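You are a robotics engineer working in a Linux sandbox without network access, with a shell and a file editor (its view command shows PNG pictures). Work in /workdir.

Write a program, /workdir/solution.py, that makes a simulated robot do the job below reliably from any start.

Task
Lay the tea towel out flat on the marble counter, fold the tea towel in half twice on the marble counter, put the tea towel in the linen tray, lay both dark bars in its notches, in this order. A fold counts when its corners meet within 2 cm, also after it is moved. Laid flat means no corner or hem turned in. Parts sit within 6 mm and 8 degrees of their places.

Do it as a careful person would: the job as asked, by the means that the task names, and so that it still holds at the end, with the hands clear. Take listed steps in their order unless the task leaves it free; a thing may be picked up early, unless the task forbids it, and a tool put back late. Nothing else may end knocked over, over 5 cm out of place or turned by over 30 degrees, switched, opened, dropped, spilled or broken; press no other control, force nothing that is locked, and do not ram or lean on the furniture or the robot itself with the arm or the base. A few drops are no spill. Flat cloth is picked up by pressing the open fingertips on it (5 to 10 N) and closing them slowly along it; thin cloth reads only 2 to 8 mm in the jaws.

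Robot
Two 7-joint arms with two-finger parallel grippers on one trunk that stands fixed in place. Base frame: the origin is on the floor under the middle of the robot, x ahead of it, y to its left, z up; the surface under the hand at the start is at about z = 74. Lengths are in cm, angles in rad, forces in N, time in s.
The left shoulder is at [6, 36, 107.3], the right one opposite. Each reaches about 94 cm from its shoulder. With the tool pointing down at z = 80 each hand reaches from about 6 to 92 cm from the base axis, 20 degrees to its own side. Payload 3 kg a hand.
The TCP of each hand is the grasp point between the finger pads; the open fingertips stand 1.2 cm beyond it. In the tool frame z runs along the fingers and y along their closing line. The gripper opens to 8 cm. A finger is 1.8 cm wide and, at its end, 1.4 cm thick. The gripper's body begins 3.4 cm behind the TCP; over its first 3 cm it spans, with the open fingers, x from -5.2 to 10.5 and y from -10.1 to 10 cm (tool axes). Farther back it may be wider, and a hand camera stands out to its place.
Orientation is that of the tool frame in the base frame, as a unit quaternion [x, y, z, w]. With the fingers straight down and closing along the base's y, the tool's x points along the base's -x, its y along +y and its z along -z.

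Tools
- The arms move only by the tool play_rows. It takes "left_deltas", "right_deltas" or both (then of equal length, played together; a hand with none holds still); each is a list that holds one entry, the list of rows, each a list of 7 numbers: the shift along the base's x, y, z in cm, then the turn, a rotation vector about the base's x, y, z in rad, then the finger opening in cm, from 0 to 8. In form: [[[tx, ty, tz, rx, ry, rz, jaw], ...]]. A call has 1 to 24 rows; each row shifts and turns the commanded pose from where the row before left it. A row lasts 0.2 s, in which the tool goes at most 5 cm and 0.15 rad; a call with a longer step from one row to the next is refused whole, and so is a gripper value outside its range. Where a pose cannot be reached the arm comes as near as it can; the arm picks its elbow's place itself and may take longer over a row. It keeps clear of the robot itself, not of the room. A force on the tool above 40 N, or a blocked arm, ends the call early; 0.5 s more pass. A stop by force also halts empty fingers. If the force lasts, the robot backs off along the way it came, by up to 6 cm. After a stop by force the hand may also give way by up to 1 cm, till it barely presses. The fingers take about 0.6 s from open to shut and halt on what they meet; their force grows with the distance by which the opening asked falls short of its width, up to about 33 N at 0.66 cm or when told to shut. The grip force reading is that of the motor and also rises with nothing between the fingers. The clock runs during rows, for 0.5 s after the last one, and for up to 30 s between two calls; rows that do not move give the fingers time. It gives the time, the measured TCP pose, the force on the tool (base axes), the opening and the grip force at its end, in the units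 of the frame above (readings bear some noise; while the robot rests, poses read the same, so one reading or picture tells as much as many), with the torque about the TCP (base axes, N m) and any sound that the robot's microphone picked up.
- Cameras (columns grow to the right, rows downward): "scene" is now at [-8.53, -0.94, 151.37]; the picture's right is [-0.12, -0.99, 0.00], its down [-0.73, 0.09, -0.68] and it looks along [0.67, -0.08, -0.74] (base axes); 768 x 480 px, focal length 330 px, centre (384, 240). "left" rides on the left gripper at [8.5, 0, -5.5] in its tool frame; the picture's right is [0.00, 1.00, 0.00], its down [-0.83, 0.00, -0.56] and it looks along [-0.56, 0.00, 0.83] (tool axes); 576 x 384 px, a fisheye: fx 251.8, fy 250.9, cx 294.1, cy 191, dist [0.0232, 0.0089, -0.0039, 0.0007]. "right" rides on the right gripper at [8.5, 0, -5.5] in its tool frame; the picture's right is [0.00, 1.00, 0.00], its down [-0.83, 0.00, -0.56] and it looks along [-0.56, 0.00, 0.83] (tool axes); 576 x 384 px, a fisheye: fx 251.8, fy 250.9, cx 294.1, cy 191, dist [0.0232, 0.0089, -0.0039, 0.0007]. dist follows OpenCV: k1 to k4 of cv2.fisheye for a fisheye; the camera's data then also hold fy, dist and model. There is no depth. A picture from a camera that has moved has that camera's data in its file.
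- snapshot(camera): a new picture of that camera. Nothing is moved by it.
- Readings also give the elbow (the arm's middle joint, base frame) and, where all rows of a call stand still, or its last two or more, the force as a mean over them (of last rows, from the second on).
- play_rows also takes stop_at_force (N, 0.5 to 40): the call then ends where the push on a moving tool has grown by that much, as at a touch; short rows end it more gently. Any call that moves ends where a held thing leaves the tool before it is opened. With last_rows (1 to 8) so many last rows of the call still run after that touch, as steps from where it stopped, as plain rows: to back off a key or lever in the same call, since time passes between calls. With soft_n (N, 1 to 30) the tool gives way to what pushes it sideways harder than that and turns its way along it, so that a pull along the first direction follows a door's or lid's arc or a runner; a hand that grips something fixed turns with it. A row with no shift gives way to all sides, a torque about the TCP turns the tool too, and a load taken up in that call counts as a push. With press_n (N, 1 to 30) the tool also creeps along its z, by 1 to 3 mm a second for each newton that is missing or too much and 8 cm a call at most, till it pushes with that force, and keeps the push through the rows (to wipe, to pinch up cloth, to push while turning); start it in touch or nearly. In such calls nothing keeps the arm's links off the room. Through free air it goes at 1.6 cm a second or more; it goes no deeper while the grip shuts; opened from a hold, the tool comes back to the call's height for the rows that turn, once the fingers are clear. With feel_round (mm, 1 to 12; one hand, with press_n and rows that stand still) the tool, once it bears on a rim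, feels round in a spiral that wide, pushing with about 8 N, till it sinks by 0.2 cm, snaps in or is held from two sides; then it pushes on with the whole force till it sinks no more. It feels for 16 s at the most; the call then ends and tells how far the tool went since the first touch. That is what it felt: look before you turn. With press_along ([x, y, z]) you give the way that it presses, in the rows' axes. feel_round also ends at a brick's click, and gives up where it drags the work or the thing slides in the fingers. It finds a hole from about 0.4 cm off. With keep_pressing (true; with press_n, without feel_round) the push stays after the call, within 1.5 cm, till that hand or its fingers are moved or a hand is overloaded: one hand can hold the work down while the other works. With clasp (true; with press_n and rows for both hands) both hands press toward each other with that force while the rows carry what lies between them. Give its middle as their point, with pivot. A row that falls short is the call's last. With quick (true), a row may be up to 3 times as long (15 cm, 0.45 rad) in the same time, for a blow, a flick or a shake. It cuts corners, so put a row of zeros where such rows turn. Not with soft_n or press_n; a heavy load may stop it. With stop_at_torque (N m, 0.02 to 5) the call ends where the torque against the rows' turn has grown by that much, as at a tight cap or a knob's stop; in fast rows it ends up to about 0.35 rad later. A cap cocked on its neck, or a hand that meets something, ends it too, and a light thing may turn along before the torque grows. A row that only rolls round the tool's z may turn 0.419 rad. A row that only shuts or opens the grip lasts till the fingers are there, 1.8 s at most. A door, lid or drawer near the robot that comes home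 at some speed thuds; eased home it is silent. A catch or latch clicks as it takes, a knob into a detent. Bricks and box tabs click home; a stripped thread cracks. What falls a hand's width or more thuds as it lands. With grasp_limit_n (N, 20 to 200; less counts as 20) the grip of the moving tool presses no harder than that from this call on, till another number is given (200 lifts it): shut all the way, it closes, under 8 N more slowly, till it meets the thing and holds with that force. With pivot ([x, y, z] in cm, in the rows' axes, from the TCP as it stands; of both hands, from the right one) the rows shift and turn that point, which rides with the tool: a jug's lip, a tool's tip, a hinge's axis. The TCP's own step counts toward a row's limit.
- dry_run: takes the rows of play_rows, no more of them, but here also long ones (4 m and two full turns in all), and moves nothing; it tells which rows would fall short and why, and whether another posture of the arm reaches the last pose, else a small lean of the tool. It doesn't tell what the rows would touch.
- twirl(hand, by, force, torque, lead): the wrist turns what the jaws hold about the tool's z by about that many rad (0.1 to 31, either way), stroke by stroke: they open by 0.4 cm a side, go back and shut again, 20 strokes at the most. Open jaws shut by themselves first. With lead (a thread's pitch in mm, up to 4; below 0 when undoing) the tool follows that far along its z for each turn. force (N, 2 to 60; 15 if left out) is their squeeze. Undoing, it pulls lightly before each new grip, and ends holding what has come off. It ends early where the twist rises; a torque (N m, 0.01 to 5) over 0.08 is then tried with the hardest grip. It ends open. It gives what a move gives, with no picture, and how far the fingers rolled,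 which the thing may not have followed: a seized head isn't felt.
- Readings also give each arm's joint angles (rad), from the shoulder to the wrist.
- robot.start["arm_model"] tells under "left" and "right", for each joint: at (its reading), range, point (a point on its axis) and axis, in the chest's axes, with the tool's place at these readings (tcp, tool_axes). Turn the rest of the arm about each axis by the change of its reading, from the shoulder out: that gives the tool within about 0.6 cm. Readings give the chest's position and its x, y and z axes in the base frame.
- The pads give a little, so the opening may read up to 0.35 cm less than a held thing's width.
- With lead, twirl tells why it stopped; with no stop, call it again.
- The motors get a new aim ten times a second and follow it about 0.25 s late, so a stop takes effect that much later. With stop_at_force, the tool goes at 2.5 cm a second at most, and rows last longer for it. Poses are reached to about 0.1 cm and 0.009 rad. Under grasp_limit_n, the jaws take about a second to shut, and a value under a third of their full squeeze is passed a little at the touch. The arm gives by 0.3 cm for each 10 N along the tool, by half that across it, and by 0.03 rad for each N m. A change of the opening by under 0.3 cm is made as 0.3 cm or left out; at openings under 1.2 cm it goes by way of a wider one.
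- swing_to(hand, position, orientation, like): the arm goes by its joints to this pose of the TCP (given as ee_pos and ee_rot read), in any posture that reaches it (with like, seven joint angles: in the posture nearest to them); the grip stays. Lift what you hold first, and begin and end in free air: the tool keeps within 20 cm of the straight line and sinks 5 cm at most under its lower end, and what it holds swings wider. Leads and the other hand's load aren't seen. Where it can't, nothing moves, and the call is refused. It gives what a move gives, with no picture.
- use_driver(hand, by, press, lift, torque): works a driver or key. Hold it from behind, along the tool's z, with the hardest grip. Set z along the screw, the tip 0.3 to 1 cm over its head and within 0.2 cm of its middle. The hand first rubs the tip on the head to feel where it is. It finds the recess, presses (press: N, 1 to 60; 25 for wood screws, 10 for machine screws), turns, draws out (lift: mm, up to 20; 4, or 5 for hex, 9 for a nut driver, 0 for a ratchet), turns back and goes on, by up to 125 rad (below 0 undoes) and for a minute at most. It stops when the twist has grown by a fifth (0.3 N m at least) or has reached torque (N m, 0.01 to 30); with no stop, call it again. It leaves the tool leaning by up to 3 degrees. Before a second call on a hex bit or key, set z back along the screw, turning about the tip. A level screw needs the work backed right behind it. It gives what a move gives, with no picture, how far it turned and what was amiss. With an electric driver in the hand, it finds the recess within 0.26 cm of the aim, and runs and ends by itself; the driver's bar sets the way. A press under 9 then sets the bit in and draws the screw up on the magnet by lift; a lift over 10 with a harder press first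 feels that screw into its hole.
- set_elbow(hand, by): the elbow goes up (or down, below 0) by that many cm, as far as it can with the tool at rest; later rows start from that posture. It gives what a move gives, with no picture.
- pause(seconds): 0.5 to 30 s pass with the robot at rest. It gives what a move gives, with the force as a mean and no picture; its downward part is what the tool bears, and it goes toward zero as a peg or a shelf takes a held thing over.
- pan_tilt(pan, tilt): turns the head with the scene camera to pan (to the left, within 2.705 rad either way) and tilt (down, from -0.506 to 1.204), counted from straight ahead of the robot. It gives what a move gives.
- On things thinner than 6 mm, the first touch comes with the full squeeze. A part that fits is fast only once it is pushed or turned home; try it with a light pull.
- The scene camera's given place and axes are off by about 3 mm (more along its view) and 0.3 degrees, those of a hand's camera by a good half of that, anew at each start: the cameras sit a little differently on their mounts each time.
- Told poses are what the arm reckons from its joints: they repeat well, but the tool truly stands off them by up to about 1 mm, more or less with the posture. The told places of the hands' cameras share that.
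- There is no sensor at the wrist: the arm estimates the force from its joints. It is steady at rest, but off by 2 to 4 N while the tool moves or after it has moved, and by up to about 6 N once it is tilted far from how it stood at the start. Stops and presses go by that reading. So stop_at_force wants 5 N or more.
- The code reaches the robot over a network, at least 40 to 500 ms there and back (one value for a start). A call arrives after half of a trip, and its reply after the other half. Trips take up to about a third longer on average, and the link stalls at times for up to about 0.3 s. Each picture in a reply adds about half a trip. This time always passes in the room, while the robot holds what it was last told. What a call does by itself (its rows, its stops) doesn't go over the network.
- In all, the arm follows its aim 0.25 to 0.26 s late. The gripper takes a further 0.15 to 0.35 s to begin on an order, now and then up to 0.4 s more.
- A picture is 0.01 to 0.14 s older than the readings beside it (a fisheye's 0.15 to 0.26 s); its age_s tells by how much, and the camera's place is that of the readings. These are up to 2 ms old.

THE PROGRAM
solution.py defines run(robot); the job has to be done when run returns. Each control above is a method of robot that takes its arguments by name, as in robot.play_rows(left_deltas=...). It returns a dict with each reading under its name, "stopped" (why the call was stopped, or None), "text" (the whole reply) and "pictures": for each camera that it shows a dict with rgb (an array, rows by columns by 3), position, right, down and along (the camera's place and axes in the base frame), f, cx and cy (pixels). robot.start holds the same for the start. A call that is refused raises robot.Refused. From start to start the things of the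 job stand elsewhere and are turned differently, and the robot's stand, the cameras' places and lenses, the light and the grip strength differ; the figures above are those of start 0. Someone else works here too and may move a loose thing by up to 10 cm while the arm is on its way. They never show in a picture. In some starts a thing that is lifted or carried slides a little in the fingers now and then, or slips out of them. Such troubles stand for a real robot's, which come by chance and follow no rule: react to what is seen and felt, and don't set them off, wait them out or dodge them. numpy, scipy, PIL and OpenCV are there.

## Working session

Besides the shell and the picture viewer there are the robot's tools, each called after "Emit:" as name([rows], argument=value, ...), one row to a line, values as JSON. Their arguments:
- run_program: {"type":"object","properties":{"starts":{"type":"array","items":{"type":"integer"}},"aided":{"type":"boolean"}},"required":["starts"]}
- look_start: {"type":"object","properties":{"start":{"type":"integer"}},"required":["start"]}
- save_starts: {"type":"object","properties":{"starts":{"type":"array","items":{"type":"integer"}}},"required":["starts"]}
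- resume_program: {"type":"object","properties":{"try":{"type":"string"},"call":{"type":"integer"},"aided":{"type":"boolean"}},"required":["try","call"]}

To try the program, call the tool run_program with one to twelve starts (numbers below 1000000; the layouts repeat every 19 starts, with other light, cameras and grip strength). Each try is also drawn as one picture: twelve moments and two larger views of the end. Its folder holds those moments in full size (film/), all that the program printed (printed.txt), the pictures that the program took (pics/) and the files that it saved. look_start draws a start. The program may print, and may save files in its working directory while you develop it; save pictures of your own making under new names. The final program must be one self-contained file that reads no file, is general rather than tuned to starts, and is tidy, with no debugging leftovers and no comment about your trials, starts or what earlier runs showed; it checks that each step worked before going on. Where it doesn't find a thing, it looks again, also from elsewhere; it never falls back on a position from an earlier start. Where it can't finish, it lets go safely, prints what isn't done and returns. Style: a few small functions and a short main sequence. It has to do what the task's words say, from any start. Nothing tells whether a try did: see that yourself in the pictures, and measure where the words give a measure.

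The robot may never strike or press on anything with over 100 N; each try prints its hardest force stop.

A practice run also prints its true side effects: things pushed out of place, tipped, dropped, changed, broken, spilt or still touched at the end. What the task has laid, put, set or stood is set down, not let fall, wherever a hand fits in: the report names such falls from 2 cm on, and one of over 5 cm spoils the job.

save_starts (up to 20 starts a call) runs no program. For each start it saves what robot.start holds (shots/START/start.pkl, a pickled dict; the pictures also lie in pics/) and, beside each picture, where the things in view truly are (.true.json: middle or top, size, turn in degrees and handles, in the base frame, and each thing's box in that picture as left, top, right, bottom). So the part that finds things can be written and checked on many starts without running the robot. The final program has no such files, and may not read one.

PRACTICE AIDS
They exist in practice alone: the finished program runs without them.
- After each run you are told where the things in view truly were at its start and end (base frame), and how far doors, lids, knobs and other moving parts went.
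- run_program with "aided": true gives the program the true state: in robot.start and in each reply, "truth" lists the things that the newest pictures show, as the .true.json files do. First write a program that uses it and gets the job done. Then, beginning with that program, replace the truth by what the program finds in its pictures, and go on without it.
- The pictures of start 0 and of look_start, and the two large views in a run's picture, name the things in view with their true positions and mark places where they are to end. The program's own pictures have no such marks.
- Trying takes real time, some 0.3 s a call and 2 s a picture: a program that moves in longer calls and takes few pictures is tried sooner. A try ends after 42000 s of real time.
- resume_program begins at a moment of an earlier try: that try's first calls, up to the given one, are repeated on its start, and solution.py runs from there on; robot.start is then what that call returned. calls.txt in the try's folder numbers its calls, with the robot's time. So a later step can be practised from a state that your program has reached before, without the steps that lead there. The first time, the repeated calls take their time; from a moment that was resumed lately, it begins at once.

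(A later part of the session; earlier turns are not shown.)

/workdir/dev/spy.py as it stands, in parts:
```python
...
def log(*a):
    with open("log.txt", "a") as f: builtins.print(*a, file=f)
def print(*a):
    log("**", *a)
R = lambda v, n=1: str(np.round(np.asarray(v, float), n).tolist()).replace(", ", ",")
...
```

```bash
cd /workdir; cat dev/tt.py; cat > dev/ll.sh <<'E'
#!/bin/bash
# ll.sh run start from to [width]: log lines of these calls, shortened
awk -v a=$3 -v b=$4 '/^[0-9]/{n=$1} n>=a&&n<=b' /workdir/runs/$(printf %03d $1)_start$2/log.txt | sed -E "s/ J[lr]\[[^]]*\]/${J:+&}/g; s/^([0-9]+ \[[0-9]+\] )([a-z_]+>)*([a-z_]+>[a-z_]+>[a-z_]+)/\1\3/; s/stopped in row//" | cut -c1-${5:-170}
E
chmod +x dev/ll.sh; dev/ll.sh 64 206 130 175 | grep -v "^      T"
```

```text
import sys,numpy as np
# tt.py run start from to [regex]: calls with the towel's corners after them
import re
r,s,a,b=map(int,sys.argv[1:5]); pat=sys.argv[5] if len(sys.argv)>5 else ''
rows=[]
for l in open(f'/workdir/runs/{r:03d}_start{s}/log.txt'):
    if l[0].isdigit(): rows.append([int(l.split()[0]),l.strip(),rows[-1][2] if rows else None])
    elif l.startswith('      T'): rows[-1][2]=l.strip()[2:]
for n,l,t in rows:
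    if a<=n<=b and re.search(pat,l):
        T=np.array(eval(t.split()[0])); w=l.split()
        print(n,'>'.join(w[2].split('>')[-2:]),' '.join(x for x in w[3:] if x[0] in 'LRo')[:70],'|',t,'sh%.1f'%(np.linalg.norm(T[1]-T[3])-np.linalg.norm(T[0]-T[2])))
130 [317] lay_bars>see_tray>move R[56.1,-38.9,106.0] F[0,-2,0] o8.0
131 [0] lay_bars>see_tray>look right
   find_boxes (28.0, 22.8) 74.0 [73.07,-42.01,0.09]
   find_boxes (24.4, 1.6) 77.3 [47.69,-42.58,85.85] [53.38,-32.89,81.5]
   find_boxes (24.4, 1.6) 74.0 [47.81,-41.58,86.13] [53.72,-34.07,82.11]
132 [320] move_bar>take_bar>move R[51.8,-41.9,88.0] F[0,-2,1] o3.06
133 [0] move_bar>take_bar>look right
   fit_box [47.9,-41.71,86.01]
134 [325] move_bar>take_bar>move R[47.8,-41.7,79.6] F[0,-3,0] o3.06
135 [328] move_bar>take_bar>feel R[47.9,-41.7,75.5] F[0,-1,0] o3.06
136 [330] take_bar>grip>shift R[47.9,-41.7,75.5] F[-1,-1,0] o1.54
      B [47.8,-41.6,74.8,-94.0,0.0] [54.2,-33.8,74.8,-98.0,0.0]
137 [331] move_bar>take_bar>move R[47.9,-41.7,81.5] F[0,-1,1] o1.54
      B [47.9,-41.6,80.8,-94.0,1.0] [54.2,-33.8,74.8,-98.0,0.0]
138 [334] move_bar>seat_bar>move R[79.2,-41.9,81.3] F[0,-3,-1] o1.54
      B [79.2,-41.9,80.5,-90.0,1.0] [54.2,-33.8,74.8,-98.0,0.0]
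139 [336] move_bar>seat_bar>feel R[79.2,-42.0,79.9] F[2,-1,0] o1.54 STOP  5 (right hand): the force on the tool changed by as muc
      B [79.2,-41.9,79.2,-91.0,2.0] [54.2,-33.8,74.8,-98.0,0.0]
140 [339] move_bar>seat_bar>press R[79.2,-42.0,79.3] F[2,-2,4] o1.54
      B [79.2,-41.9,78.6,-90.0,3.0] [54.2,-33.8,74.8,-98.0,0.0]
      Y [73.3,-42.0,76.3,-89.0]
141 [341] move_bar>seat_bar>move R[79.3,-42.0,81.1] F[0,-2,0] o1.54
      B [79.3,-41.9,80.4,-90.0,3.0] [54.2,-33.8,74.8,-98.0,0.0]
142 [343] move_bar>seat_bar>feel R[79.3,-42.0,78.7] F[0,-2,2] o1.54 STOP  7 (right hand): the force on the tool changed by as muc
      B [79.3,-41.9,78.0,-90.0,0.0] [54.2,-33.8,74.8,-98.0,0.0]
143 [345] release>grip>shift R[79.4,-42.0,78.6] F[0,-1,1] o3.15
144 [346] release>rise>move R[79.4,-42.0,88.0] F[0,-4,0] o3.15
145 [350] lay_bars>see_tray>move R[56.0,-39.1,105.9] F[1,-4,-1] o7.96
146 [0] lay_bars>see_tray>look right
   find_boxes (28.0, 22.8) 74.0 [72.85,-41.98,0.53]
   find_boxes (24.4, 1.6) 77.3 [53.39,-32.99,81.54]
   find_boxes (24.4, 1.6) 74.0 [53.73,-34.0,82.0]
147 [353] move_bar>take_bar>move R[57.7,-34.4,88.1] F[0,-2,0] o3.08
148 [0] move_bar>take_bar>look right
   fit_box [53.83,-33.9,82.14]
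149 [357] move_bar>take_bar>move R[53.9,-34.0,79.5] F[-1,-2,1] o3.08
150 [359] move_bar>take_bar>feel R[53.8,-33.9,75.5] F[-1,-3,-1] o3.08
151 [361] take_bar>grip>shift R[53.8,-33.9,75.5] F[-2,-3,1] o1.54
      B [79.3,-41.9,78.0,-90.0,0.0] [53.8,-33.8,74.8,-98.0,0.0]
152 [362] move_bar>take_bar>move R[53.8,-33.8,81.5] F[0,-1,0] o0.0 STOP  3 (right hand): the held thing left the tool; the comma
      B [79.3,-41.9,78.0,-90.0,0.0] [53.9,-33.8,74.8,-98.0,0.0]
** Laying a bar again:  3 (right hand): the held thing left the tool
153 [363] release>grip>shift R[53.8,-33.8,81.5] F[0,-2,0] o3.1
154 [365] release>rise>move R[53.8,-33.8,88.0] F[0,-2,-1] o3.1
155 [368] lay_bars>see_tray>move R[56.0,-39.1,106.0] F[0,-2,0] o7.98
156 [0] lay_bars>see_tray>look right
   find_boxes (28.0, 22.8) 74.0 [72.85,-41.96,0.67]
   find_boxes (24.4, 1.6) 77.3 [78.47,-41.92,91.36] [53.07,-32.89,81.68]
157 [372] move_bar>take_bar>move R[78.5,-41.9,81.6] F[1,0,2] o3.13
158 [374] move_bar>take_bar>feel R[78.6,-41.9,79.9] F[0,-1,1] o3.13 STOP  6 (right hand): the force on the tool changed by as muc
      B [79.3,-41.9,78.0,-89.0,0.0] [53.9,-33.8,74.8,-98.0,0.0]
** Laying a bar again: something is in the fingers' way
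159 [375] release>grip>shift R[78.5,-41.9,80.0] F[0,-1,1] o3.13
      B [79.2,-41.9,78.0,-89.0,0.0] [53.9,-33.8,74.8,-98.0,0.0]
160 [376] release>rise>move R[78.4,-42.0,88.1] F[1,-2,1] o3.13
161 [380] lay_bars>see_tray>move R[56.0,-39.0,105.9] F[1,-2,0] o8.0
162 [0] lay_bars>see_tray>look right
   find_boxes (28.0, 22.8) 74.0 [72.85,-41.99,0.62]
   find_boxes (24.4, 1.6) 77.3 [53.06,-32.99,81.64]
   find_boxes (24.4, 1.6) 74.0 [53.4,-34.01,82.32]
163 [383] move_bar>take_bar>move R[57.4,-34.5,88.0] F[-1,-2,0] o3.06
164 [0] move_bar>take_bar>look right
   fit_box [53.55,-33.89,82.12]
165 [387] move_bar>take_bar>move R[53.5,-34.0,79.5] F[0,-2,1] o3.06
166 [389] move_bar>take_bar>feel R[53.6,-33.9,75.5] F[-1,-3,1] o3.06
167 [391] take_bar>grip>shift R[53.6,-33.9,75.5] F[-1,-2,0] o1.54
      B [79.2,-41.9,78.0,-89.0,0.0] [53.6,-33.8,74.8,-98.0,0.0]
168 [392] move_bar>take_bar>move R[53.5,-33.9,81.5] F[1,-2,-1] o1.54
      B [79.2,-41.9,78.0,-89.0,0.0] [53.5,-33.8,80.8,-98.0,1.0]
169 [396] move_bar>seat_bar>move R[78.8,-42.1,81.4] F[0,-1,-1] o1.54
      B [79.2,-41.9,78.0,-89.0,0.0] [78.8,-42.0,80.7,-90.0,1.0]
170 [398] move_bar>seat_bar>feel R[78.8,-42.0,80.2] F[1,-2,0] o1.54 STOP  4 (right hand): the force on the tool changed by as muc
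      B [79.2,-41.9,78.0,-89.0,0.0] [78.8,-41.8,79.6,-90.0,0.0]
171 [401] move_bar>seat_bar>press R[78.8,-42.0,80.3] F[0,-2,4] o1.54
      B [79.3,-41.9,78.0,-90.0,0.0] [78.8,-41.9,79.6,-90.0,0.0]
172 [402] move_bar>seat_bar>move R[79.1,-41.9,81.1] F[-1,-2,-1] o1.54
      B [79.3,-41.9,78.0,-90.0,0.0] [79.1,-41.8,80.4,-89.0,0.0]
173 [404] move_bar>seat_bar>feel R[79.2,-41.9,80.3] F[0,-1,0] o1.54 STOP  4 (right hand): the force on the tool changed by as muc
      B [79.3,-41.9,78.0,-90.0,0.0] [79.2,-41.8,79.6,-89.0,0.0]
174 [407] move_bar>seat_bar>press R[79.2,-41.9,80.2] F[-1,-1,5] o1.54
      B [79.3,-41.9,78.0,-90.0,0.0] [79.2,-41.8,79.6,-90.0,0.0]
175 [408] move_bar>seat_bar>move R[78.4,-41.9,81.0] F[0,-1,0] o1.54
      B [79.3,-41.9,78.0,-90.0,0.0] [78.4,-41.8,80.4,-90.0,0.0]
```

```bash
cd /workdir; sed -n 49,143p src/p2_things.py; dev/ll.sh 64 214 125 160 | grep -v "^      T" | grep -v "release\|take_bar>move"
```

```text
def ramp(value, zero, one):
    return np.clip((value - zero) / (one - zero), 0, 1)


def like_tray(light, red, yellow):
    return ramp(yellow, 0.03, 0.25) * ramp(red, -0.1, 0.05)


def like_bar(light, red, yellow):
    return ramp(red, 0.04, 0.16) * ramp(red, 0.6, 0.45) * ramp(red - yellow, -0.02, 0.04) * ramp(light + red, -0.15, -0.3)


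def outside(points, oblong, size):
    """How far points lie outside an oblong of the given pose and size."""
    return np.maximum(*[np.abs((points - oblong.at) @ way(oblong.angle + 90 * k)) - size[k] / 2 for k in (0, 1)])


Box = namedtuple("Box", "size bottom end_top side_top likeness")
TRAY_BOX = Box(TRAY, TOP, END_WALL, RIM, like_tray)


def bar_box(bottom):
    return Box(BAR, bottom, bottom + BAR[1], bottom + BAR[1], like_bar)


def fit_box(pic, box, rough):
    """The exact pose of an oblong thing, from its outline against the background, or None."""
    along, out = np.meshgrid(np.linspace(-0.4, 0.4, 31), np.arange(-0.55, 0.6, 0.1))
    camera = [(pic["position"][:2] - rough.at) @ way(rough.angle + turn) for turn in (0, 90)]
    strips = []
    for axis, sign in product((0, 1), (-1, 1)):
        z = box.bottom if sign * camera[axis] > box.size[axis] / 2 else (box.end_top, box.side_top)[axis]
        level = [sign * (box.size[axis] / 2 + out), along * box.size[1 - axis]]
        strips.append(np.dstack([level[axis], level[1 - axis], np.full_like(out, z)]))
    spots, inside = np.vstack(strips), np.vstack([0.5 - 0.5 * np.tanh(out / 0.15)] * 4)

    def misfit(s):
        points = spots @ Rotation.from_euler("z", s[2], degrees=True).as_matrix().T + [s[0], s[1], 0]
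        return np.abs(box.likeness(*colours(pic, points)[:3]) - inside).mean()

    steps = np.arange(-1.6, 1.7, 0.4)
    guess = min((np.r_[rough.at, rough.angle] + d for d in product(steps, steps, (-2, 0, 2))), key=misfit)
    best = minimize(misfit, guess, method="Nelder-Mead", options={"initial_simplex": guess + np.eye(4, 3) * (.3, .3, 1)})
    return Pose(best.x[:2], best.x[2]) if best.fun < 0.3 else None


def find_boxes(pic, counter, box):
    """The poses of all oblong things of one kind on the right of the counter, the clearest first."""
    plan = Plan(pic, (counter.front - 4, counter.left - 125), (counter.front + 60, counter.left - 35),
                (box.bottom + box.side_top) / 2, res=3)
    alike = (box.likeness(plan.light, plan.red, plan.yellow) * plan.seen * (plan.x > counter.front + 0.2)).astype("f")
    offsets = np.moveaxis(np.mgrid[-20:20.01:1 / plan.res, -20:20.01:1 / plan.res], 0, -1)
    angles, scores = np.arange(-45, 135, 3), []
    for out in (outside(offsets, Pose(0, angle), box.size) for angle in angles):
        core, flank = np.abs(out + 0.8) < 0.7, np.abs(out - 1) < 0.4
        scores.append(cv2.filter2D(alike, -1, (core / core.sum() - 0.6 * flank / flank.sum()).astype("f")))
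    score, poses = np.max(scores, 0), []
    while score.max() > 0.5:
        i, j = np.unravel_index(score.argmax(), score.shape)
        rough = Pose(np.array([plan.x[i, j], plan.y[i, j]]), angles[np.argmax([s[i, j] for s in scores])])
        score[outside(np.dstack([plan.x, plan.y]), rough, np.add(box.size, (8, 0))) < 1] = 0
        poses.append(fit_box(pic, box, rough))
    return [found for found in poses if found]


def notch_lines(tray):
    """The poses that bars have in the far and in the near pair of notches."""
    return [Pose(tray.at + end * NOTCH * way(tray.angle), tray.angle + 90) for end in (1, -1)]


def profile(pic, line, along, z, aside=0.0):
    """Brightness, redness and yellowness along a level line."""
    across = np.multiply.outer(aside + np.linspace(-0.35, 0.35, 5), way(line.angle + 90))
    level = line.at + np.multiply.outer(along, way(line.angle)) + across[:, None]
    return np.mean(colours(pic, np.dstack([level, np.full(level.shape[:2], z)]))[:3], 1)


def bar_lies_in(pic, line):
    light, red, _ = profile(pic, line, np.arange(-7, 7, 0.1), NOTCH_FLOOR + BAR[1])
    return np.mean((red > 0.15) & (red < 0.5) & (light + red < -0.2)) > 0.85


def bar_shift(pic, line):
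    """How far the middle of a bar in its notches lies from the middle between the tray's walls."""
    along = np.arange(-17, 17, 0.05)

    def middle(inside, length):
        steps = np.gradient(ndimage.gaussian_filter1d(inside, 3))
        score = np.where(np.abs(along - along[:, None] - length) < 0.8, steps[:, None] - steps, 0)
        return along[list(np.unravel_index(score.argmax(), score.shape))].mean()

    seen = profile(pic, line, along, NOTCH_FLOOR + BAR[1])
    light, red, _ = seen - np.median(seen[:, np.abs(along) < 7], 1, keepdims=True)
    walls = sum(profile(pic, line, along, RIM, aside)[1:].sum(0) for aside in (-2.5, 2.5))
    return middle(-np.minimum(np.hypot(light, 2 * red), 0.8), BAR[0]) - middle(np.minimum(walls, 1.2), TRAY[1])
125 [262] lay_bars>see_tray>move R[56.2,-42.8,105.9] F[0,0,0] o7.97
126 [0] lay_bars>see_tray>look right
   find_boxes (28.0, 22.8) 74.0 [73.01,-47.13,0.04]
   find_boxes (24.4, 1.6) 77.3 [54.26,-50.7,94.81] [49.47,-47.52,89.48]
   find_boxes (24.4, 1.6) 74.0 [54.74,-50.22,94.11] [49.66,-46.59,89.56]
128 [0] move_bar>take_bar>look right
   fit_box [49.98,-47.05,89.45]
130 [270] move_bar>take_bar>feel R[50.0,-47.0,75.4] F[1,-2,2] o3.15
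131 [271] take_bar>grip>shift R[50.0,-47.0,75.4] F[1,-2,2] o1.53
      B [50.0,-46.6,74.8,-91.0,0.0] [55.4,-50.1,74.8,94.0,0.0]
      B [50.0,-46.7,80.9,-91.0,0.0] [55.4,-50.1,74.8,94.0,0.0]
133 [275] move_bar>seat_bar>move R[79.0,-47.1,81.2] F[0,-1,0] o1.53
      B [79.0,-46.6,80.6,-90.0,0.0] [55.4,-50.1,74.8,94.0,0.0]
134 [277] move_bar>seat_bar>feel R[79.0,-47.0,80.0] F[-1,0,1] o1.53 STOP  5 (right hand): the force on the tool changed by as muc
      B [79.0,-46.6,79.4,-90.0,0.0] [55.4,-50.1,74.8,94.0,0.0]
135 [280] move_bar>seat_bar>press R[79.0,-47.0,80.0] F[3,0,5] o1.53
      B [79.1,-46.6,79.3,-91.0,1.0] [55.4,-50.1,74.8,94.0,0.0]
136 [281] move_bar>seat_bar>move R[79.3,-47.2,81.1] F[0,1,0] o1.53
      B [79.3,-46.7,80.5,-90.0,0.0] [55.4,-50.1,74.8,94.0,0.0]
137 [283] move_bar>seat_bar>feel R[79.4,-47.0,78.6] F[0,-1,-1] o1.53 STOP  7 (right hand): the force on the tool changed by as muc
      B [79.4,-46.6,78.0,-90.0,0.0] [55.4,-50.1,74.8,94.0,0.0]
140 [288] lay_bars>see_tray>move R[56.2,-42.7,106.0] F[2,0,2] o7.99
141 [0] lay_bars>see_tray>look right
   find_boxes (28.0, 22.8) 74.0 [73.13,-47.22,0.38]
   find_boxes (24.4, 1.6) 77.3 [54.42,-50.86,95.0] [78.32,-46.9,90.52]
143 [294] move_bar>take_bar>feel R[78.4,-47.0,80.0] F[1,1,1] o3.07 STOP  6 (right hand): the force on the tool changed by as muc
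** Laying a bar again: something is in the fingers' way
146 [300] lay_bars>see_tray>move R[56.2,-42.6,106.0] F[0,0,1] o7.99
147 [0] lay_bars>see_tray>look right
   find_boxes (28.0, 22.8) 74.0 [73.25,-47.32,0.27]
   find_boxes (24.4, 1.6) 77.3 [54.27,-48.19,94.12] [78.56,-46.94,90.02]
149 [305] move_bar>take_bar>feel R[78.6,-47.0,79.9] F[2,0,2] o3.08 STOP  7 (right hand): the force on the tool changed by as muc
** Laying a bar again: something is in the fingers' way
152 [310] lay_bars>see_tray>move R[56.2,-42.8,105.9] F[2,-1,1] o7.99
153 [0] lay_bars>see_tray>look right
   find_boxes (28.0, 22.8) 74.0 [72.99,-47.38,0.36]
   find_boxes (24.4, 1.6) 77.3 [54.28,-50.98,94.9] [78.1,-47.09,90.64]
155 [316] move_bar>take_bar>feel R[78.2,-47.1,80.0] F[0,1,1] o3.14 STOP  6 (right hand): the force on the tool changed by as muc
** Laying a bar again: something is in the fingers' way
158 [322] lay_bars>see_tray>move R[56.2,-42.7,106.0] F[0,1,2] o7.98
159 [0] lay_bars>see_tray>look right
   find_boxes (28.0, 22.8) 74.0 [72.99,-47.3,0.11]
   find_boxes (24.4, 1.6) 77.3 [54.26,-50.78,94.78] [78.09,-46.98,90.07]
```

```bash
cd /workdir; dev/ll.sh 64 215 171 237 | grep -v "^      T" | grep -v "release\|look\|see_tray\|touch_down\|77.3\]\| 77.3 " | cut -c1-140
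```

```text
   fit_box [49.82,-52.34,85.08]
172 [410] move_bar>take_bar>move R[50.0,-52.4,79.5] F[1,0,1] o3.16
173 [413] move_bar>take_bar>feel R[49.8,-52.3,75.4] F[0,1,1] o3.16
174 [414] take_bar>grip>shift R[49.8,-52.3,75.4] F[0,1,2] o1.52
      B [74.7,-52.2,78.0,-90.0,0.0] [49.9,-51.8,74.8,-95.0,0.0]
175 [415] move_bar>take_bar>move R[49.8,-52.3,81.5] F[0,1,0] o0.0 STOP  3 (right hand): the held thing left the tool; the comma
      B [74.7,-52.2,78.0,-90.0,0.0] [49.8,-51.9,74.8,-95.0,0.0]
** Laying a bar again:  3 (right hand): the held thing left the tool
   find_boxes (28.0, 22.8) 74.0 [68.79,-52.58,0.02]
   find_boxes (24.4, 1.6) 74.0 [49.97,-52.37,84.63] [77.3,-53.79,92.28]
180 [424] move_bar>take_bar>move R[53.9,-52.8,88.1] F[1,0,0] o3.1
   fit_box [49.91,-52.3,84.61]
182 [428] move_bar>take_bar>move R[50.0,-52.3,79.4] F[1,0,0] o3.1
183 [430] move_bar>take_bar>feel R[50.0,-52.3,75.6] F[1,1,0] o3.1
184 [431] take_bar>grip>shift R[50.0,-52.3,75.6] F[1,1,0] o1.52
      B [74.7,-52.2,78.0,-90.0,0.0] [50.0,-51.9,74.8,-95.0,0.0]
185 [432] move_bar>take_bar>move R[49.9,-52.3,81.4] F[0,1,0] o0.0 STOP  3 (right hand): the held thing left the tool; the comma
      B [74.7,-52.2,78.0,-90.0,0.0] [50.0,-51.9,74.8,-94.0,0.0]
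** Laying a bar again:  3 (right hand): the held thing left the tool
   find_boxes (28.0, 22.8) 74.0 [68.67,-52.49,-0.21]
   find_boxes (24.4, 1.6) 74.0 [50.06,-52.37,85.66] [77.74,-51.89,91.22]
190 [441] move_bar>take_bar>move R[54.1,-52.7,88.0] F[1,1,-1] o3.08
   fit_box [50.06,-52.36,85.62]
192 [445] move_bar>take_bar>move R[50.1,-52.3,79.5] F[0,-1,1] o3.08
193 [447] move_bar>take_bar>feel R[50.1,-52.4,75.5] F[0,0,0] o3.08
194 [448] take_bar>grip>shift R[50.1,-52.4,75.5] F[0,1,2] o1.52
      B [74.7,-52.2,78.0,-90.0,0.0] [50.1,-51.9,74.8,-94.0,0.0]
195 [450] move_bar>take_bar>move R[50.0,-52.4,81.5] F[0,1,-2] o1.52
      B [74.7,-52.2,78.0,-90.0,0.0] [50.1,-51.9,80.8,-95.0,0.0]
196 [451] move_bar>seat_bar>move R[57.9,-52.5,81.5] F[0,-1,0] o0.0 STOP  5 (right hand): the held thing left the tool; the comma
      B [74.7,-52.2,78.0,-90.0,0.0] [52.8,-52.0,74.8,-92.0,0.0]
** Laying a bar again:  5 (right hand): the held thing left the tool
   find_boxes (28.0, 22.8) 74.0 [68.59,-52.6,0.33]
   find_boxes (24.4, 1.6) 74.0 [52.92,-52.58,88.0] [77.22,-53.78,90.94]
201 [461] fetch_bar>stroke>move R[53.0,-52.6,88.1] F[-1,0,1] o0.0
204 [470] fetch_bar>stroke>press R[53.0,-40.7,76.8] F[0,-2,4] o0.0
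      B [74.3,-51.6,78.0,-92.0,0.0] [52.9,-41.8,74.8,-92.0,0.0]
      Y [68.3,-51.1,76.3,-92.0]
205 [473] fetch_bar>stroke>press R[52.9,-33.5,76.8] F[0,-1,6] o0.0
      B [74.1,-51.1,78.0,-94.0,0.0] [52.8,-34.7,74.8,-91.0,0.0]
      Y [68.0,-50.4,76.3,-95.0]
206 [474] stroke>rise>move R[52.9,-33.4,87.8] F[0,1,0] o0.0
   find_boxes (28.0, 22.8) 74.0 [68.08,-50.83,-4.56]
   find_boxes (24.4, 1.6) 74.0 [52.87,-35.25,88.63] [76.15,-53.25,88.06]
209 [481] fetch_bar>stroke>move R[52.8,-35.1,87.9] F[0,1,1] o0.0
212 [490] fetch_bar>stroke>press R[53.0,-23.4,76.8] F[0,-3,5] o0.0
      B [74.1,-51.1,78.0,-94.0,0.0] [52.8,-24.6,74.8,-91.0,0.0]
213 [493] fetch_bar>stroke>press R[52.9,-16.3,76.8] F[1,-3,5] o0.0
      B [74.1,-51.1,78.0,-94.0,0.0] [52.8,-17.8,74.8,-91.0,0.0]
214 [494] stroke>rise>move R[52.8,-16.3,87.9] F[-1,0,0] o0.0
   find_boxes (28.0, 22.8) 74.0 [68.02,-50.94,-4.81]
   find_boxes (24.4, 1.6) 74.0 [52.86,-18.58,88.67] [76.69,-52.31,86.39]
217 [501] move_bar>take_bar>move R[56.9,-18.6,88.0] F[0,-1,0] o3.14
   fit_box [52.86,-18.3,88.6]
219 [505] move_bar>take_bar>move R[52.9,-18.3,79.6] F[0,-1,0] o3.14
220 [507] move_bar>take_bar>feel R[52.9,-18.3,75.4] F[0,1,0] o3.14
221 [509] take_bar>grip>shift R[52.9,-18.3,75.4] F[0,1,0] o1.52
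222 [510] move_bar>take_bar>move R[52.9,-18.3,81.5] F[1,1,0] o1.52
      B [74.1,-51.1,78.0,-94.0,0.0] [52.8,-17.8,80.9,-91.0,0.0]
223 [512] move_bar>seat_bar>move R[55.9,-28.7,81.5] F[0,0,-1] o0.0 STOP  5 (right hand): the held thing left the tool; the comma
      B [74.1,-51.1,78.0,-94.0,0.0] [54.1,-22.7,74.8,-91.0,0.0]
** Laying a bar again:  5 (right hand): the held thing left the tool
   find_boxes (28.0, 22.8) 74.0 [67.95,-50.84,-4.69]
   find_boxes (24.4, 1.6) 74.0 [54.12,-23.13,89.21] [76.12,-50.68,85.97]
228 [520] move_bar>take_bar>move R[58.1,-23.1,88.0] F[1,0,1] o3.08
   fit_box [54.17,-23.1,89.25]
230 [524] move_bar>take_bar>move R[54.1,-23.1,79.5] F[0,1,1] o3.08
231 [526] move_bar>take_bar>feel R[54.2,-23.2,75.6] F[1,0,0] o3.08
232 [528] take_bar>grip>shift R[54.2,-23.2,75.6] F[1,0,1] o1.52
233 [529] move_bar>take_bar>move R[54.1,-23.1,81.5] F[1,-1,0] o0.0 STOP  3 (right hand): the held thing left the tool; the comma
      B [74.1,-51.1,78.0,-94.0,0.0] [54.0,-22.6,74.8,-91.0,0.0]
** Laying a bar again:  3 (right hand): the held thing left the tool
** Not done: the bars are not both in their notches
```

```bash
cd /workdir; cat > dev/cq.py <<'E'
import sys,re,glob,numpy as np
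# cq.py run [starts]: corners (relative to the edge and the hand's y) through the clamp
for d in sorted(glob.glob(f'runs/{int(sys.argv[1]):03d}_start*'),key=lambda s:int(s.split('start')[1])):
    if sys.argv[2:] and d.split('start')[1] not in sys.argv[2:]: continue
    rows=[]
    for l in open(d+'/log.txt'):
        if l.startswith('   survey'): F=eval(l.split()[1])[0]
        if l[0].isdigit(): rows.append([l,rows[-1][1] if rows else None])
        elif l.startswith('      T'): rows[-1][1]=np.array(eval(l.split()[1]))
    print(d[9:],F); order=None; prev=None
    for l,T in rows:
        w=l.split(); m=re.search(r' R(\[\S*\]) F\S+ o(\S+)',l)
        if m and ('clamp' in w[2] or re.search('put_in_tray>(move|feel|release>grip)',w[2])):
            p=np.array(eval(m[1]))
            if order is None: order=np.argsort(T[:,2])
            ref=np.array([F,p[1],74]) if 'clamp' in w[2] else p
            if prev is not None and np.abs(T-prev).max()<.3 and 'grip' not in w[2]: continue
            prev=T; print('  ',w[0],w[2].split('>',1)[1][:14].ljust(14),'o'+m[2],' '.join('(%+.1f,%+.1f,%+.1f)'%tuple(T[k]-ref) for k in order),'STOP' if 'STOP' in l else '')
E
python dev/cq.py 64 204 210 211 212 207 213 206
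```

```text
start204 45.0
   106 clamp>move     o7.98 (-0.9,+7.0,-2.5) (-2.0,+6.9,-2.4) (-1.7,+7.1,-2.0) (-2.6,+7.3,-0.8) 
   109 clamp          o1.44 (-2.6,+6.3,-1.2) (-3.1,+6.1,-1.1) (-2.6,+6.5,-1.0) (-2.9,+6.8,+0.0) 
   110 clamp>grip>shi o1.15 (-2.9,+6.4,-0.3) (-3.5,+6.4,-0.2) (-3.0,+6.6,-0.2) (-3.0,+7.1,+0.9) 
   111 move           o0.88 (-14.6,+8.6,-35.1) (-5.1,+2.3,-0.8) (-14.0,+3.2,-29.8) (-4.4,+4.0,-1.9) 
   112 move           o0.84 (-6.7,+26.3,-27.9) (-4.6,+0.8,-2.4) (-8.9,+18.8,-27.8) (-4.6,+2.3,-2.7) 
   114 move           o0.84 (+11.8,+26.2,-6.2) (-1.1,-0.6,-3.2) (+9.6,+18.8,-6.1) (-1.3,+0.8,-4.3) 
   115 feel           o0.84 (+13.3,+26.2,-4.3) (-1.3,-0.3,-2.6) (+11.1,+18.8,-4.2) (-0.9,+0.6,-3.5) 
   116 release>grip>s o4.06 (+13.3,+26.2,-4.3) (-1.5,+0.2,-2.8) (+11.1,+18.8,-4.2) (-0.8,+0.8,-3.5) 
start206 45.0
   114 clamp>move     o8.0 (-1.3,+7.4,-2.6) (-1.3,+7.2,-2.1) (-2.7,+7.3,-1.6) (-2.7,+7.3,-0.8) 
   117 clamp          o1.54 (-2.8,+6.6,-1.5) (-2.5,+6.4,-1.0) (-3.4,+6.7,+0.5) (-3.1,+6.8,+0.7) 
   118 clamp>grip>shi o1.36 (-2.1,+6.5,-2.1) (-2.5,+6.3,-1.1) (-3.4,+6.8,+0.1) (-3.1,+6.9,+0.4) 
   119 move           o0.53 (-4.4,+2.4,-0.5) (-4.2,+3.7,-0.6) (-4.0,+4.9,+0.3) (-3.6,+5.3,-0.1) 
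   120 move           o0.53 (-4.2,+2.8,-1.1) (-4.0,+4.1,-1.1) (-3.8,+5.3,-0.1) (-3.4,+5.6,-0.2) 
   122 move           o0.53 (-3.3,+4.5,-1.4) (-3.0,+5.4,-1.5) (-2.6,+6.5,+0.0) (-2.2,+6.6,+0.0) 
   123 feel           o0.53 (-3.0,+4.9,-1.6) (-2.8,+5.8,-1.4) (-2.5,+6.6,-0.1) (-2.2,+6.7,-0.1) 
   124 release>grip>s o4.05 (-3.8,+5.3,-3.5) (-3.3,+5.8,-3.4) (-3.3,+6.5,-2.3) (-2.9,+6.6,-2.2) 
start207 40.5
   140 clamp>move     o8.0 (-1.3,+6.9,-2.6) (-3.1,+6.5,-1.1) (-2.9,+7.3,-0.7) (-2.7,+7.4,-0.4) 
   143 clamp          o1.16 (-2.1,+5.7,-2.2) (-3.6,+6.0,-0.2) (-3.5,+7.0,+1.1) (-3.1,+7.1,+1.2) 
   144 clamp>grip>shi o0.48 (-1.6,+5.6,-2.3) (-3.6,+5.7,-0.5) (-3.5,+7.1,+0.8) (-3.2,+7.1,+1.0) 
   145 move           o0.48 (-4.9,+2.1,-1.4) (-4.8,+3.7,-0.1) (+0.1,+6.9,+2.0) (+2.3,+6.6,-0.5) 
   146 move           o0.48 (-5.0,+2.4,-1.5) (-4.8,+3.9,-0.1) (-1.2,+6.9,+1.9) (+1.4,+6.8,-0.6) 
   148 move           o0.48 (-4.1,+3.2,-3.0) (-4.2,+4.4,-1.5) (-2.3,+6.8,+1.3) (+0.4,+5.7,-2.0) 
   149 feel           o0.48 (-3.5,+3.8,-3.5) (-3.8,+4.6,-1.8) (-3.0,+6.4,+0.7) (+0.9,+5.2,-2.3) 
   150 release>grip>s o3.96 (-4.9,+4.9,-3.5) (-4.4,+5.6,-1.9) (-3.9,+6.6,-0.9) (+0.0,+5.8,-2.3) 
start210 35.5
   108 clamp>move     o7.97 (-3.3,+7.4,-1.7) (-2.8,+7.3,-1.5) (-2.7,+7.3,-1.3) (-3.4,+7.5,+0.0) 
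   111 clamp          o1.42 (-4.0,+7.0,-0.2) (-3.3,+6.9,-0.3) (-3.2,+7.0,-0.2) (-3.3,+7.2,+1.4) 
   112 clamp>grip>shi o0.38 (-4.1,+7.0,+1.1) (-3.4,+6.8,+0.3) (-3.2,+6.9,+0.4) (-3.1,+7.1,+2.4) 
   113 clamp>shift    o2.99 (-5.8,+7.0,-1.4) (-5.0,+6.9,-1.5) (-4.9,+6.9,-1.4) (-5.5,+7.1,+0.2) 
   114 clamp>shift    o2.99 (-3.8,+7.5,-3.9) (-2.8,+7.3,-3.9) (-2.9,+7.2,-3.6) (-4.8,+7.2,-2.3) 
   115 clamp>move     o7.97 (-2.6,+7.5,-4.3) (-1.9,+7.3,-4.2) (-2.1,+7.2,-3.9) (-3.9,+7.3,-3.1) 
   116 clamp>move     o7.97 (-1.5,+7.5,-4.5) (-1.2,+7.3,-4.3) (-1.3,+7.2,-4.0) (-3.0,+7.2,-3.6) 
   117 clamp          o1.25 (-3.4,+4.4,-3.3) (-2.2,+7.1,-3.9) (-3.0,+6.7,-3.2) (-4.4,+5.3,-2.1) 
   118 clamp>grip>shi o0.35 (-2.2,+2.8,-3.0) (-2.7,+6.9,-3.8) (-3.2,+6.6,-3.0) (-4.1,+4.2,-2.5) 
   119 clamp>shift    o3.04 (-2.9,+4.6,-6.1) (-1.4,+7.6,-5.6) (-1.8,+7.3,-5.3) (-5.5,+4.9,-4.4) 
   120 clamp>shift    o3.04 (-4.3,+7.3,-6.7) (-2.5,+7.5,-5.6) (-2.7,+7.2,-5.4) (-5.6,+7.3,-5.4) 
   121 clamp>move     o8.0 (-1.9,+7.3,-7.3) (-0.9,+7.5,-5.8) (-1.1,+7.3,-5.5) (-3.4,+7.3,-6.5) 
   122 clamp>move     o8.0 (-1.4,+7.3,-7.4) (-0.3,+7.5,-5.8) (-0.5,+7.3,-5.5) (-3.1,+7.0,-6.7) 
   123 clamp          o1.36 (-2.6,+6.1,-7.4) (-1.3,+7.0,-5.8) (-1.4,+6.7,-5.4) (-3.6,+3.7,-4.1) 
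   124 clamp>grip>shi o0.87 (-2.7,+5.6,-7.4) (-1.4,+6.8,-5.8) (-1.6,+6.5,-5.4) (-4.1,+3.2,-3.7) 
   125 move           o0.26 (-0.4,+7.5,-9.7) (-16.7,+8.2,-31.6) (-16.7,+7.9,-31.6) (-4.1,+3.3,-5.2) 
   126 move           o0.26 (-3.2,+6.1,-10.0) (-2.7,+20.4,-27.8) (-3.0,+20.5,-27.6) (-4.6,+2.7,-5.1) 
   128 move           o0.26 (+4.1,+7.3,-4.0) (+16.1,+20.1,-6.0) (+15.8,+20.0,-5.9) (-1.1,+2.6,-5.4) 
   129 feel           o0.26 (+4.9,+7.8,-2.0) (+17.9,+19.7,-4.1) (+17.6,+19.7,-4.0) (-0.4,+2.6,-3.5) 
   130 release>grip>s o3.97 (+4.9,+7.8,-2.0) (+17.8,+19.7,-4.1) (+17.5,+19.7,-4.0) (-0.4,+2.5,-3.5) 
start211 40.5
   102 clamp>move     o7.99 (-2.0,+6.7,-2.3) (-2.7,+7.1,-1.3) (-3.0,+7.1,-0.8) (-2.9,+7.1,-0.3) 
   105 clamp          o1.4 (-3.1,+5.5,+1.0) (-3.2,+5.7,+1.2) (-3.2,+6.9,+1.5) (-2.8,+7.0,+1.6) 
   106 clamp>grip>shi o0.86 (-3.0,+5.2,+1.6) (-3.0,+5.5,+1.8) (-3.1,+6.8,+2.4) (-2.7,+7.0,+2.4) 
   107 move           o0.83 (-15.2,+7.4,-39.7) (-16.2,+7.3,-39.5) (-3.2,+5.7,+0.0) (-2.8,+6.2,-0.2) 
   108 move           o0.83 (-9.5,+25.6,-27.9) (-9.7,+25.4,-26.7) (-4.9,+3.4,-1.1) (-4.3,+4.0,-1.7) 
   110 move           o0.83 (+9.1,+25.6,-6.3) (+8.9,+25.4,-5.1) (-1.9,-0.5,-4.0) (-1.4,+1.0,-4.2) 
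   111 feel           o0.83 (+10.5,+25.7,-4.3) (+10.3,+25.5,-3.1) (-1.3,-0.7,-3.5) (-0.6,+0.7,-3.5) 
   112 release>grip>s o4.03 (+10.5,+25.7,-4.3) (+10.3,+25.5,-3.1) (-1.2,-0.4,-3.5) (-0.4,+0.8,-3.5) 
start212 40.2
   101 clamp>move     o8.0 (-1.3,+6.6,-2.5) (-3.0,+6.6,-1.9) (-2.6,+6.8,-1.3) (-2.8,+7.4,-0.2) 
   104 clamp          o1.4 (-2.2,+5.8,-1.9) (-3.8,+5.9,+0.0) (-3.1,+6.3,+0.1) (-2.9,+7.2,+0.6) 
   105 clamp>grip>shi o1.24 (-2.4,+5.8,-1.7) (-3.8,+6.1,+0.3) (-3.1,+6.3,+0.3) (-2.9,+7.3,+0.7) 
   106 move           o0.5 (-5.0,+0.6,-1.7) (-0.1,+6.7,+2.1) (-4.2,+1.7,-0.1) (+1.5,+7.4,+1.1) 
   107 move           o0.5 (-5.3,+1.1,-1.6) (-1.8,+6.3,+1.9) (-4.3,+2.0,+0.0) (+3.5,+0.0,-4.2) 
   109 move           o0.5 (-3.2,+2.2,-4.5) (-1.6,+6.6,+1.5) (-3.4,+2.6,-2.2) (+5.1,+1.9,-3.0) 
   110 feel           o0.53 (-2.2,+3.8,-3.4) (-2.1,+6.4,+1.3) (-2.7,+4.4,-1.6) (+5.2,+2.0,-2.6) 
   111 release>grip>s o4.03 (-2.2,+4.1,-3.4) (-3.5,+6.1,-2.3) (-3.3,+5.3,-2.9) (+4.9,+1.5,-2.7) 
start213 40.5
   102 clamp>move     o7.96 (-1.7,+7.0,-2.7) (-2.2,+7.0,-2.4) (-2.8,+7.4,-1.8) (-2.4,+7.1,-0.9) 
   105 clamp          o1.44 (-1.4,+5.5,-2.5) (-2.9,+5.4,-1.7) (-3.6,+6.5,-0.7) (-2.9,+6.3,-0.2) 
   106 clamp>grip>shi o0.64 (-1.0,+5.3,-2.3) (-2.8,+4.9,-1.7) (-3.7,+6.5,-0.7) (-3.0,+6.3,-0.2) 
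   107 move           o0.6 (-4.2,+3.0,-1.9) (-4.4,+2.8,+0.2) (-1.6,+6.5,+2.4) (-0.8,+6.0,-0.9) 
   108 move           o0.6 (-4.2,+3.0,-1.9) (-4.4,+2.9,+0.3) (-3.2,+5.7,+2.0) (-1.7,+5.5,-1.0) 
   110 move           o0.6 (-3.5,+3.3,-2.9) (-4.2,+3.2,-1.1) (-3.7,+5.7,+0.3) (-0.3,+5.0,-2.0) 
   111 feel           o0.6 (-3.0,+4.0,-3.1) (-3.8,+3.7,-1.6) (-3.0,+6.2,+1.2) (-0.4,+5.3,-1.3) 
   112 release>grip>s o4.0 (-4.5,+4.5,-3.5) (-4.6,+4.4,-2.9) (-4.1,+6.3,-1.3) (-0.8,+5.3,-2.6) 
```

```bash
cd /workdir; cp -r src old/src_064; cat sheet_old.txt | wc -l; grep -c ERR sheet_old.txt; awk '$2==9' sheet_old.txt | cut -c1-170; python - <<'E'
import re,numpy as np
for l in open('/workdir/sheet_old.txt'):
    if 'ERR' in l: continue
    w=l.split(); mid=np.array(eval(re.search(r'mid (.*) near',l)[1]))
    if float(w[3])<1.5 and np.abs(mid).max()>0.7 and w[1]!='9': print(l.strip()[:170])
E
```

```text
232
0
52.66.59 9 U 0.42 std 0.062 flaw 0.11 t 0.3 sides [45.3, 38.3, 45.0, 36.3] mid [[-2.4, 0.8], [-2.5, -0.5]] near [-1.1, -0.9]
52.66.67 9 U 0.60 std 0.069 flaw 0.13 t 0.3 sides [47.2, 36.9, 44.4, 36.8] mid [[-1.8, 1.0], [-1.8, -0.3]] near [-0.4, -0.4]
56.123.89 9 U 1.40 std 0.071 flaw 0.34 t 0.7 sides [45.4, 36.5, 44.7, 33.6] mid [[0.7, 0.3], [-0.3, -1.2]] near [-1.9, -1.9]
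56.123.102 9 U 0.46 std 0.067 flaw 0.12 t 0.5 sides [45.1, 36.9, 45.1, 36.1] mid [[0.2, -0.0], [-0.3, -1.0]] near [-1.5, -1.5]
58.161.94 9 U 0.72 std 0.091 flaw 0.11 t 0.3 sides [45.6, 41.2, 44.5, 36.6] mid [[-2.3, 0.6], [-1.8, -1.1]] near [-1.2, -1.5]
58.161.102 9 U 1.00 std 0.088 flaw 0.10 t 0.4 sides [45.9, 37.4, 44.0, 34.3] mid [[-2.4, 0.6], [-2.2, -1.0]] near [0.2, -0.3]
58.161.286 9 U 0.44 std 0.056 flaw 0.11 t 0.4 sides [45.6, 37.4, 45.7, 35.1] mid [[-0.9, 0.6], [-0.4, -1.2]] near [-0.1, -2.4]
62.180.103 9 U 1.09 std 0.070 flaw 0.19 t 0.4 sides [43.9, 36.6, 44.2, 35.6] mid [[-0.8, 0.6], [-0.3, -0.3]] near [-0.6, -1.6]
63.199.68 9 U 2.37 std 0.057 flaw 0.13 t 0.3 sides [46.5, 35.1, 42.6, 35.6] mid [[-1.2, 0.3], [-0.0, -0.7]] near [-0.6, -1.2]
63.199.81 9 U 0.92 std 0.079 flaw 0.11 t 0.3 sides [46.8, 37.6, 44.1, 35.6] mid [[-1.9, 0.4], [-1.9, -0.6]] near [-0.8, -0.6]
63.199.89 9 U 0.81 std 0.075 flaw 0.11 t 0.3 sides [46.9, 37.9, 44.2, 36.0] mid [[-1.8, 0.5], [-1.9, -0.4]] near [-0.6, -1.1]
50.57.54 0 U 1.03 std 0.063 flaw 0.27 t 0.3 sides [46.1, 35.7, 44.9, 34.3] mid [[-0.2, 0.1], [-0.1, -0.8]] near [2.8, 2.6]
50.58.67 1 U 1.31 std 0.063 flaw 0.22 t 0.3 sides [45.2, 34.3, 44.7, 35.1] mid [[-0.4, -0.1], [0.6, -1.2]] near [3.1, 2.2]
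50.58.111 1 U 0.54 std 0.050 flaw 0.14 t 0.3 sides [45.1, 35.7, 45.2, 35.4] mid [[-0.2, -0.5], [-0.2, -1.8]] near [1.1, 0.8]
50.59.54 2 U 0.77 std 0.059 flaw 0.20 t 0.3 sides [45.6, 35.1, 45.3, 34.3] mid [[0.1, -0.0], [0.1, -0.8]] near [1.6, 3.0]
50.60.54 3 U 0.98 std 0.061 flaw 0.25 t 0.3 sides [45.3, 35.0, 45.3, 34.5] mid [[-0.2, -0.3], [-0.2, -1.0]] near [1.5, 2.5]
50.65.103 8 U 0.77 std 0.061 flaw 0.20 t 0.3 sides [45.4, 36.0, 45.3, 35.6] mid [[-0.0, -0.3], [0.4, -1.0]] near [0.5, -0.1]
52.79.58 3 U 0.69 std 0.050 flaw 0.18 t 0.3 sides [45.1, 35.3, 45.1, 34.3] mid [[-0.1, 0.0], [0.1, -0.8]] near [1.7, 3.1]
53.82.58 6 U 0.89 std 0.066 flaw 0.23 t 0.3 sides [45.1, 35.1, 45.5, 34.2] mid [[-0.5, -0.3], [-0.3, -0.9]] near [3.8, 2.1]
53.87.149 11 U 1.44 std 0.062 flaw 0.37 t 0.4 sides [45.4, 35.6, 44.6, 35.3] mid [[-0.2, -0.3], [0.1, -1.1]] near [2.2, 1.9]
53.89.56 13 U 0.48 std 0.047 flaw 0.13 t 0.4 sides [46.1, 35.8, 45.6, 35.6] mid [[0.1, -0.1], [0.1, -1.1]] near [1.8, 1.9]
54.112.81 17 U 0.99 std 0.051 flaw 0.26 t 0.6 sides [45.6, 36.1, 45.0, 34.1] mid [[1.2, 0.3], [0.5, -0.8]] near [-0.9, 0.8]
56.121.54 7 U 0.55 std 0.051 flaw 0.14 t 13.4 sides [46.3, 34.5, 46.1, 34.7] mid [[0.2, -0.2], [-0.5, -1.1]] near [1.8, 2.4]
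56.125.54 11 U 0.87 std 0.058 flaw 0.23 t 0.4 sides [44.8, 35.1, 44.8, 34.2] mid [[-0.5, -0.3], [-0.6, -0.8]] near [2.7, 3.1]
56.134.54 1 U 1.45 std 0.065 flaw 0.38 t 0.3 sides [45.7, 34.8, 44.4, 34.4] mid [[0.1, -0.2], [1.4, -1.5]] near [1.2, 1.4]
57.145.88 12 U 1.31 std 0.054 flaw 0.34 t 0.4 sides [45.6, 34.8, 45.8, 34.7] mid [[-0.8, 0.2], [-0.3, -0.5]] near [2.3, 2.1]
58.155.54 3 U 0.56 std 0.051 flaw 0.15 t 0.3 sides [45.2, 34.9, 45.3, 34.8] mid [[-0.0, -0.4], [-0.1, -0.8]] near [2.7, 1.6]
58.155.171 3 U 1.04 std 0.060 flaw 0.27 t 0.3 sides [45.0, 34.9, 45.5, 35.5] mid [[-0.1, -0.0], [-0.1, -0.9]] near [3.4, 1.5]
58.157.189 5 U 1.23 std 0.055 flaw 0.22 t 0.3 sides [45.3, 35.4, 44.1, 34.9] mid [[-0.5, 0.1], [0.8, -2.0]] near [2.8, 2.8]
58.159.72 7 U 1.00 std 0.049 flaw 0.26 t 0.3 sides [45.5, 35.1, 45.3, 35.0] mid [[0.2, 0.5], [-0.7, -0.9]] near [1.9, 1.4]
58.159.218 7 U 0.72 std 0.051 flaw 0.19 t 0.4 sides [45.8, 35.5, 45.7, 35.0] mid [[-0.8, 0.9], [0.2, -0.6]] near [3.6, 2.0]
58.165.56 13 U 0.81 std 0.048 flaw 0.16 t 0.4 sides [44.9, 35.7, 46.0, 34.2] mid [[-0.1, -0.2], [0.2, -0.8]] near [2.5, 3.3]
58.165.244 13 U 1.48 std 0.053 flaw 0.39 t 0.5 sides [45.6, 34.3, 45.2, 36.0] mid [[0.2, 0.3], [0.5, -0.9]] near [1.4, 1.9]
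59.172.54 1 U 0.63 std 0.054 flaw 0.16 t 0.4 sides [45.1, 35.7, 45.5, 35.6] mid [[0.1, -0.0], [-0.3, -1.2]] near [0.8, 0.1]
59.175.54 4 U 0.79 std 0.055 flaw 0.21 t 0.3 sides [45.4, 34.5, 45.1, 35.5] mid [[-0.0, -0.1], [-0.3, -0.9]] near [0.9, 2.6]
61.172.54 1 U 0.70 std 0.055 flaw 0.18 t 0.4 sides [44.9, 35.9, 45.8, 35.2] mid [[0.1, -0.1], [-0.1, -1.1]] near [1.3, -0.1]
62.181.54 10 U 0.71 std 0.063 flaw 0.18 t 0.4 sides [45.6, 34.3, 45.1, 35.2] mid [[0.1, -0.1], [-0.2, -0.8]] near [1.8, 3.6]
62.190.54 0 U 0.74 std 0.060 flaw 0.19 t 0.4 sides [44.9, 34.6, 45.2, 34.8] mid [[0.2, -0.2], [0.1, -0.9]] near [2.3, 2.2]
62.191.67 1 U 0.55 std 0.048 flaw 0.14 t 0.4 sides [45.9, 34.6, 44.9, 35.1] mid [[0.8, 0.9], [-0.2, -0.1]] near [0.2, 0.3]
63.192.54 2 U 0.81 std 0.054 flaw 0.21 t 0.4 sides [45.3, 34.5, 45.0, 34.9] mid [[-0.3, 0.1], [-0.4, -0.9]] near [1.9, 2.4]
63.196.60 6 U 0.66 std 0.055 flaw 0.17 t 0.4 sides [45.7, 35.1, 46.2, 34.9] mid [[0.3, -0.0], [-0.1, -0.8]] near [3.7, 2.4]
63.196.68 6 U 0.62 std 0.054 flaw 0.16 t 0.3 sides [46.1, 35.2, 46.3, 35.4] mid [[0.2, 0.0], [-0.1, -0.9]] near [3.9, 2.2]
63.200.67 10 U 0.64 std 0.062 flaw 0.17 t 0.3 sides [45.8, 35.7, 45.6, 35.4] mid [[0.4, -0.0], [0.2, -0.9]] near [1.7, 1.3]
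63.200.75 10 U 0.60 std 0.062 flaw 0.16 t 0.3 sides [46.1, 35.6, 46.3, 35.7] mid [[0.2, 0.2], [0.2, -1.0]] near [2.1, 1.1]
```

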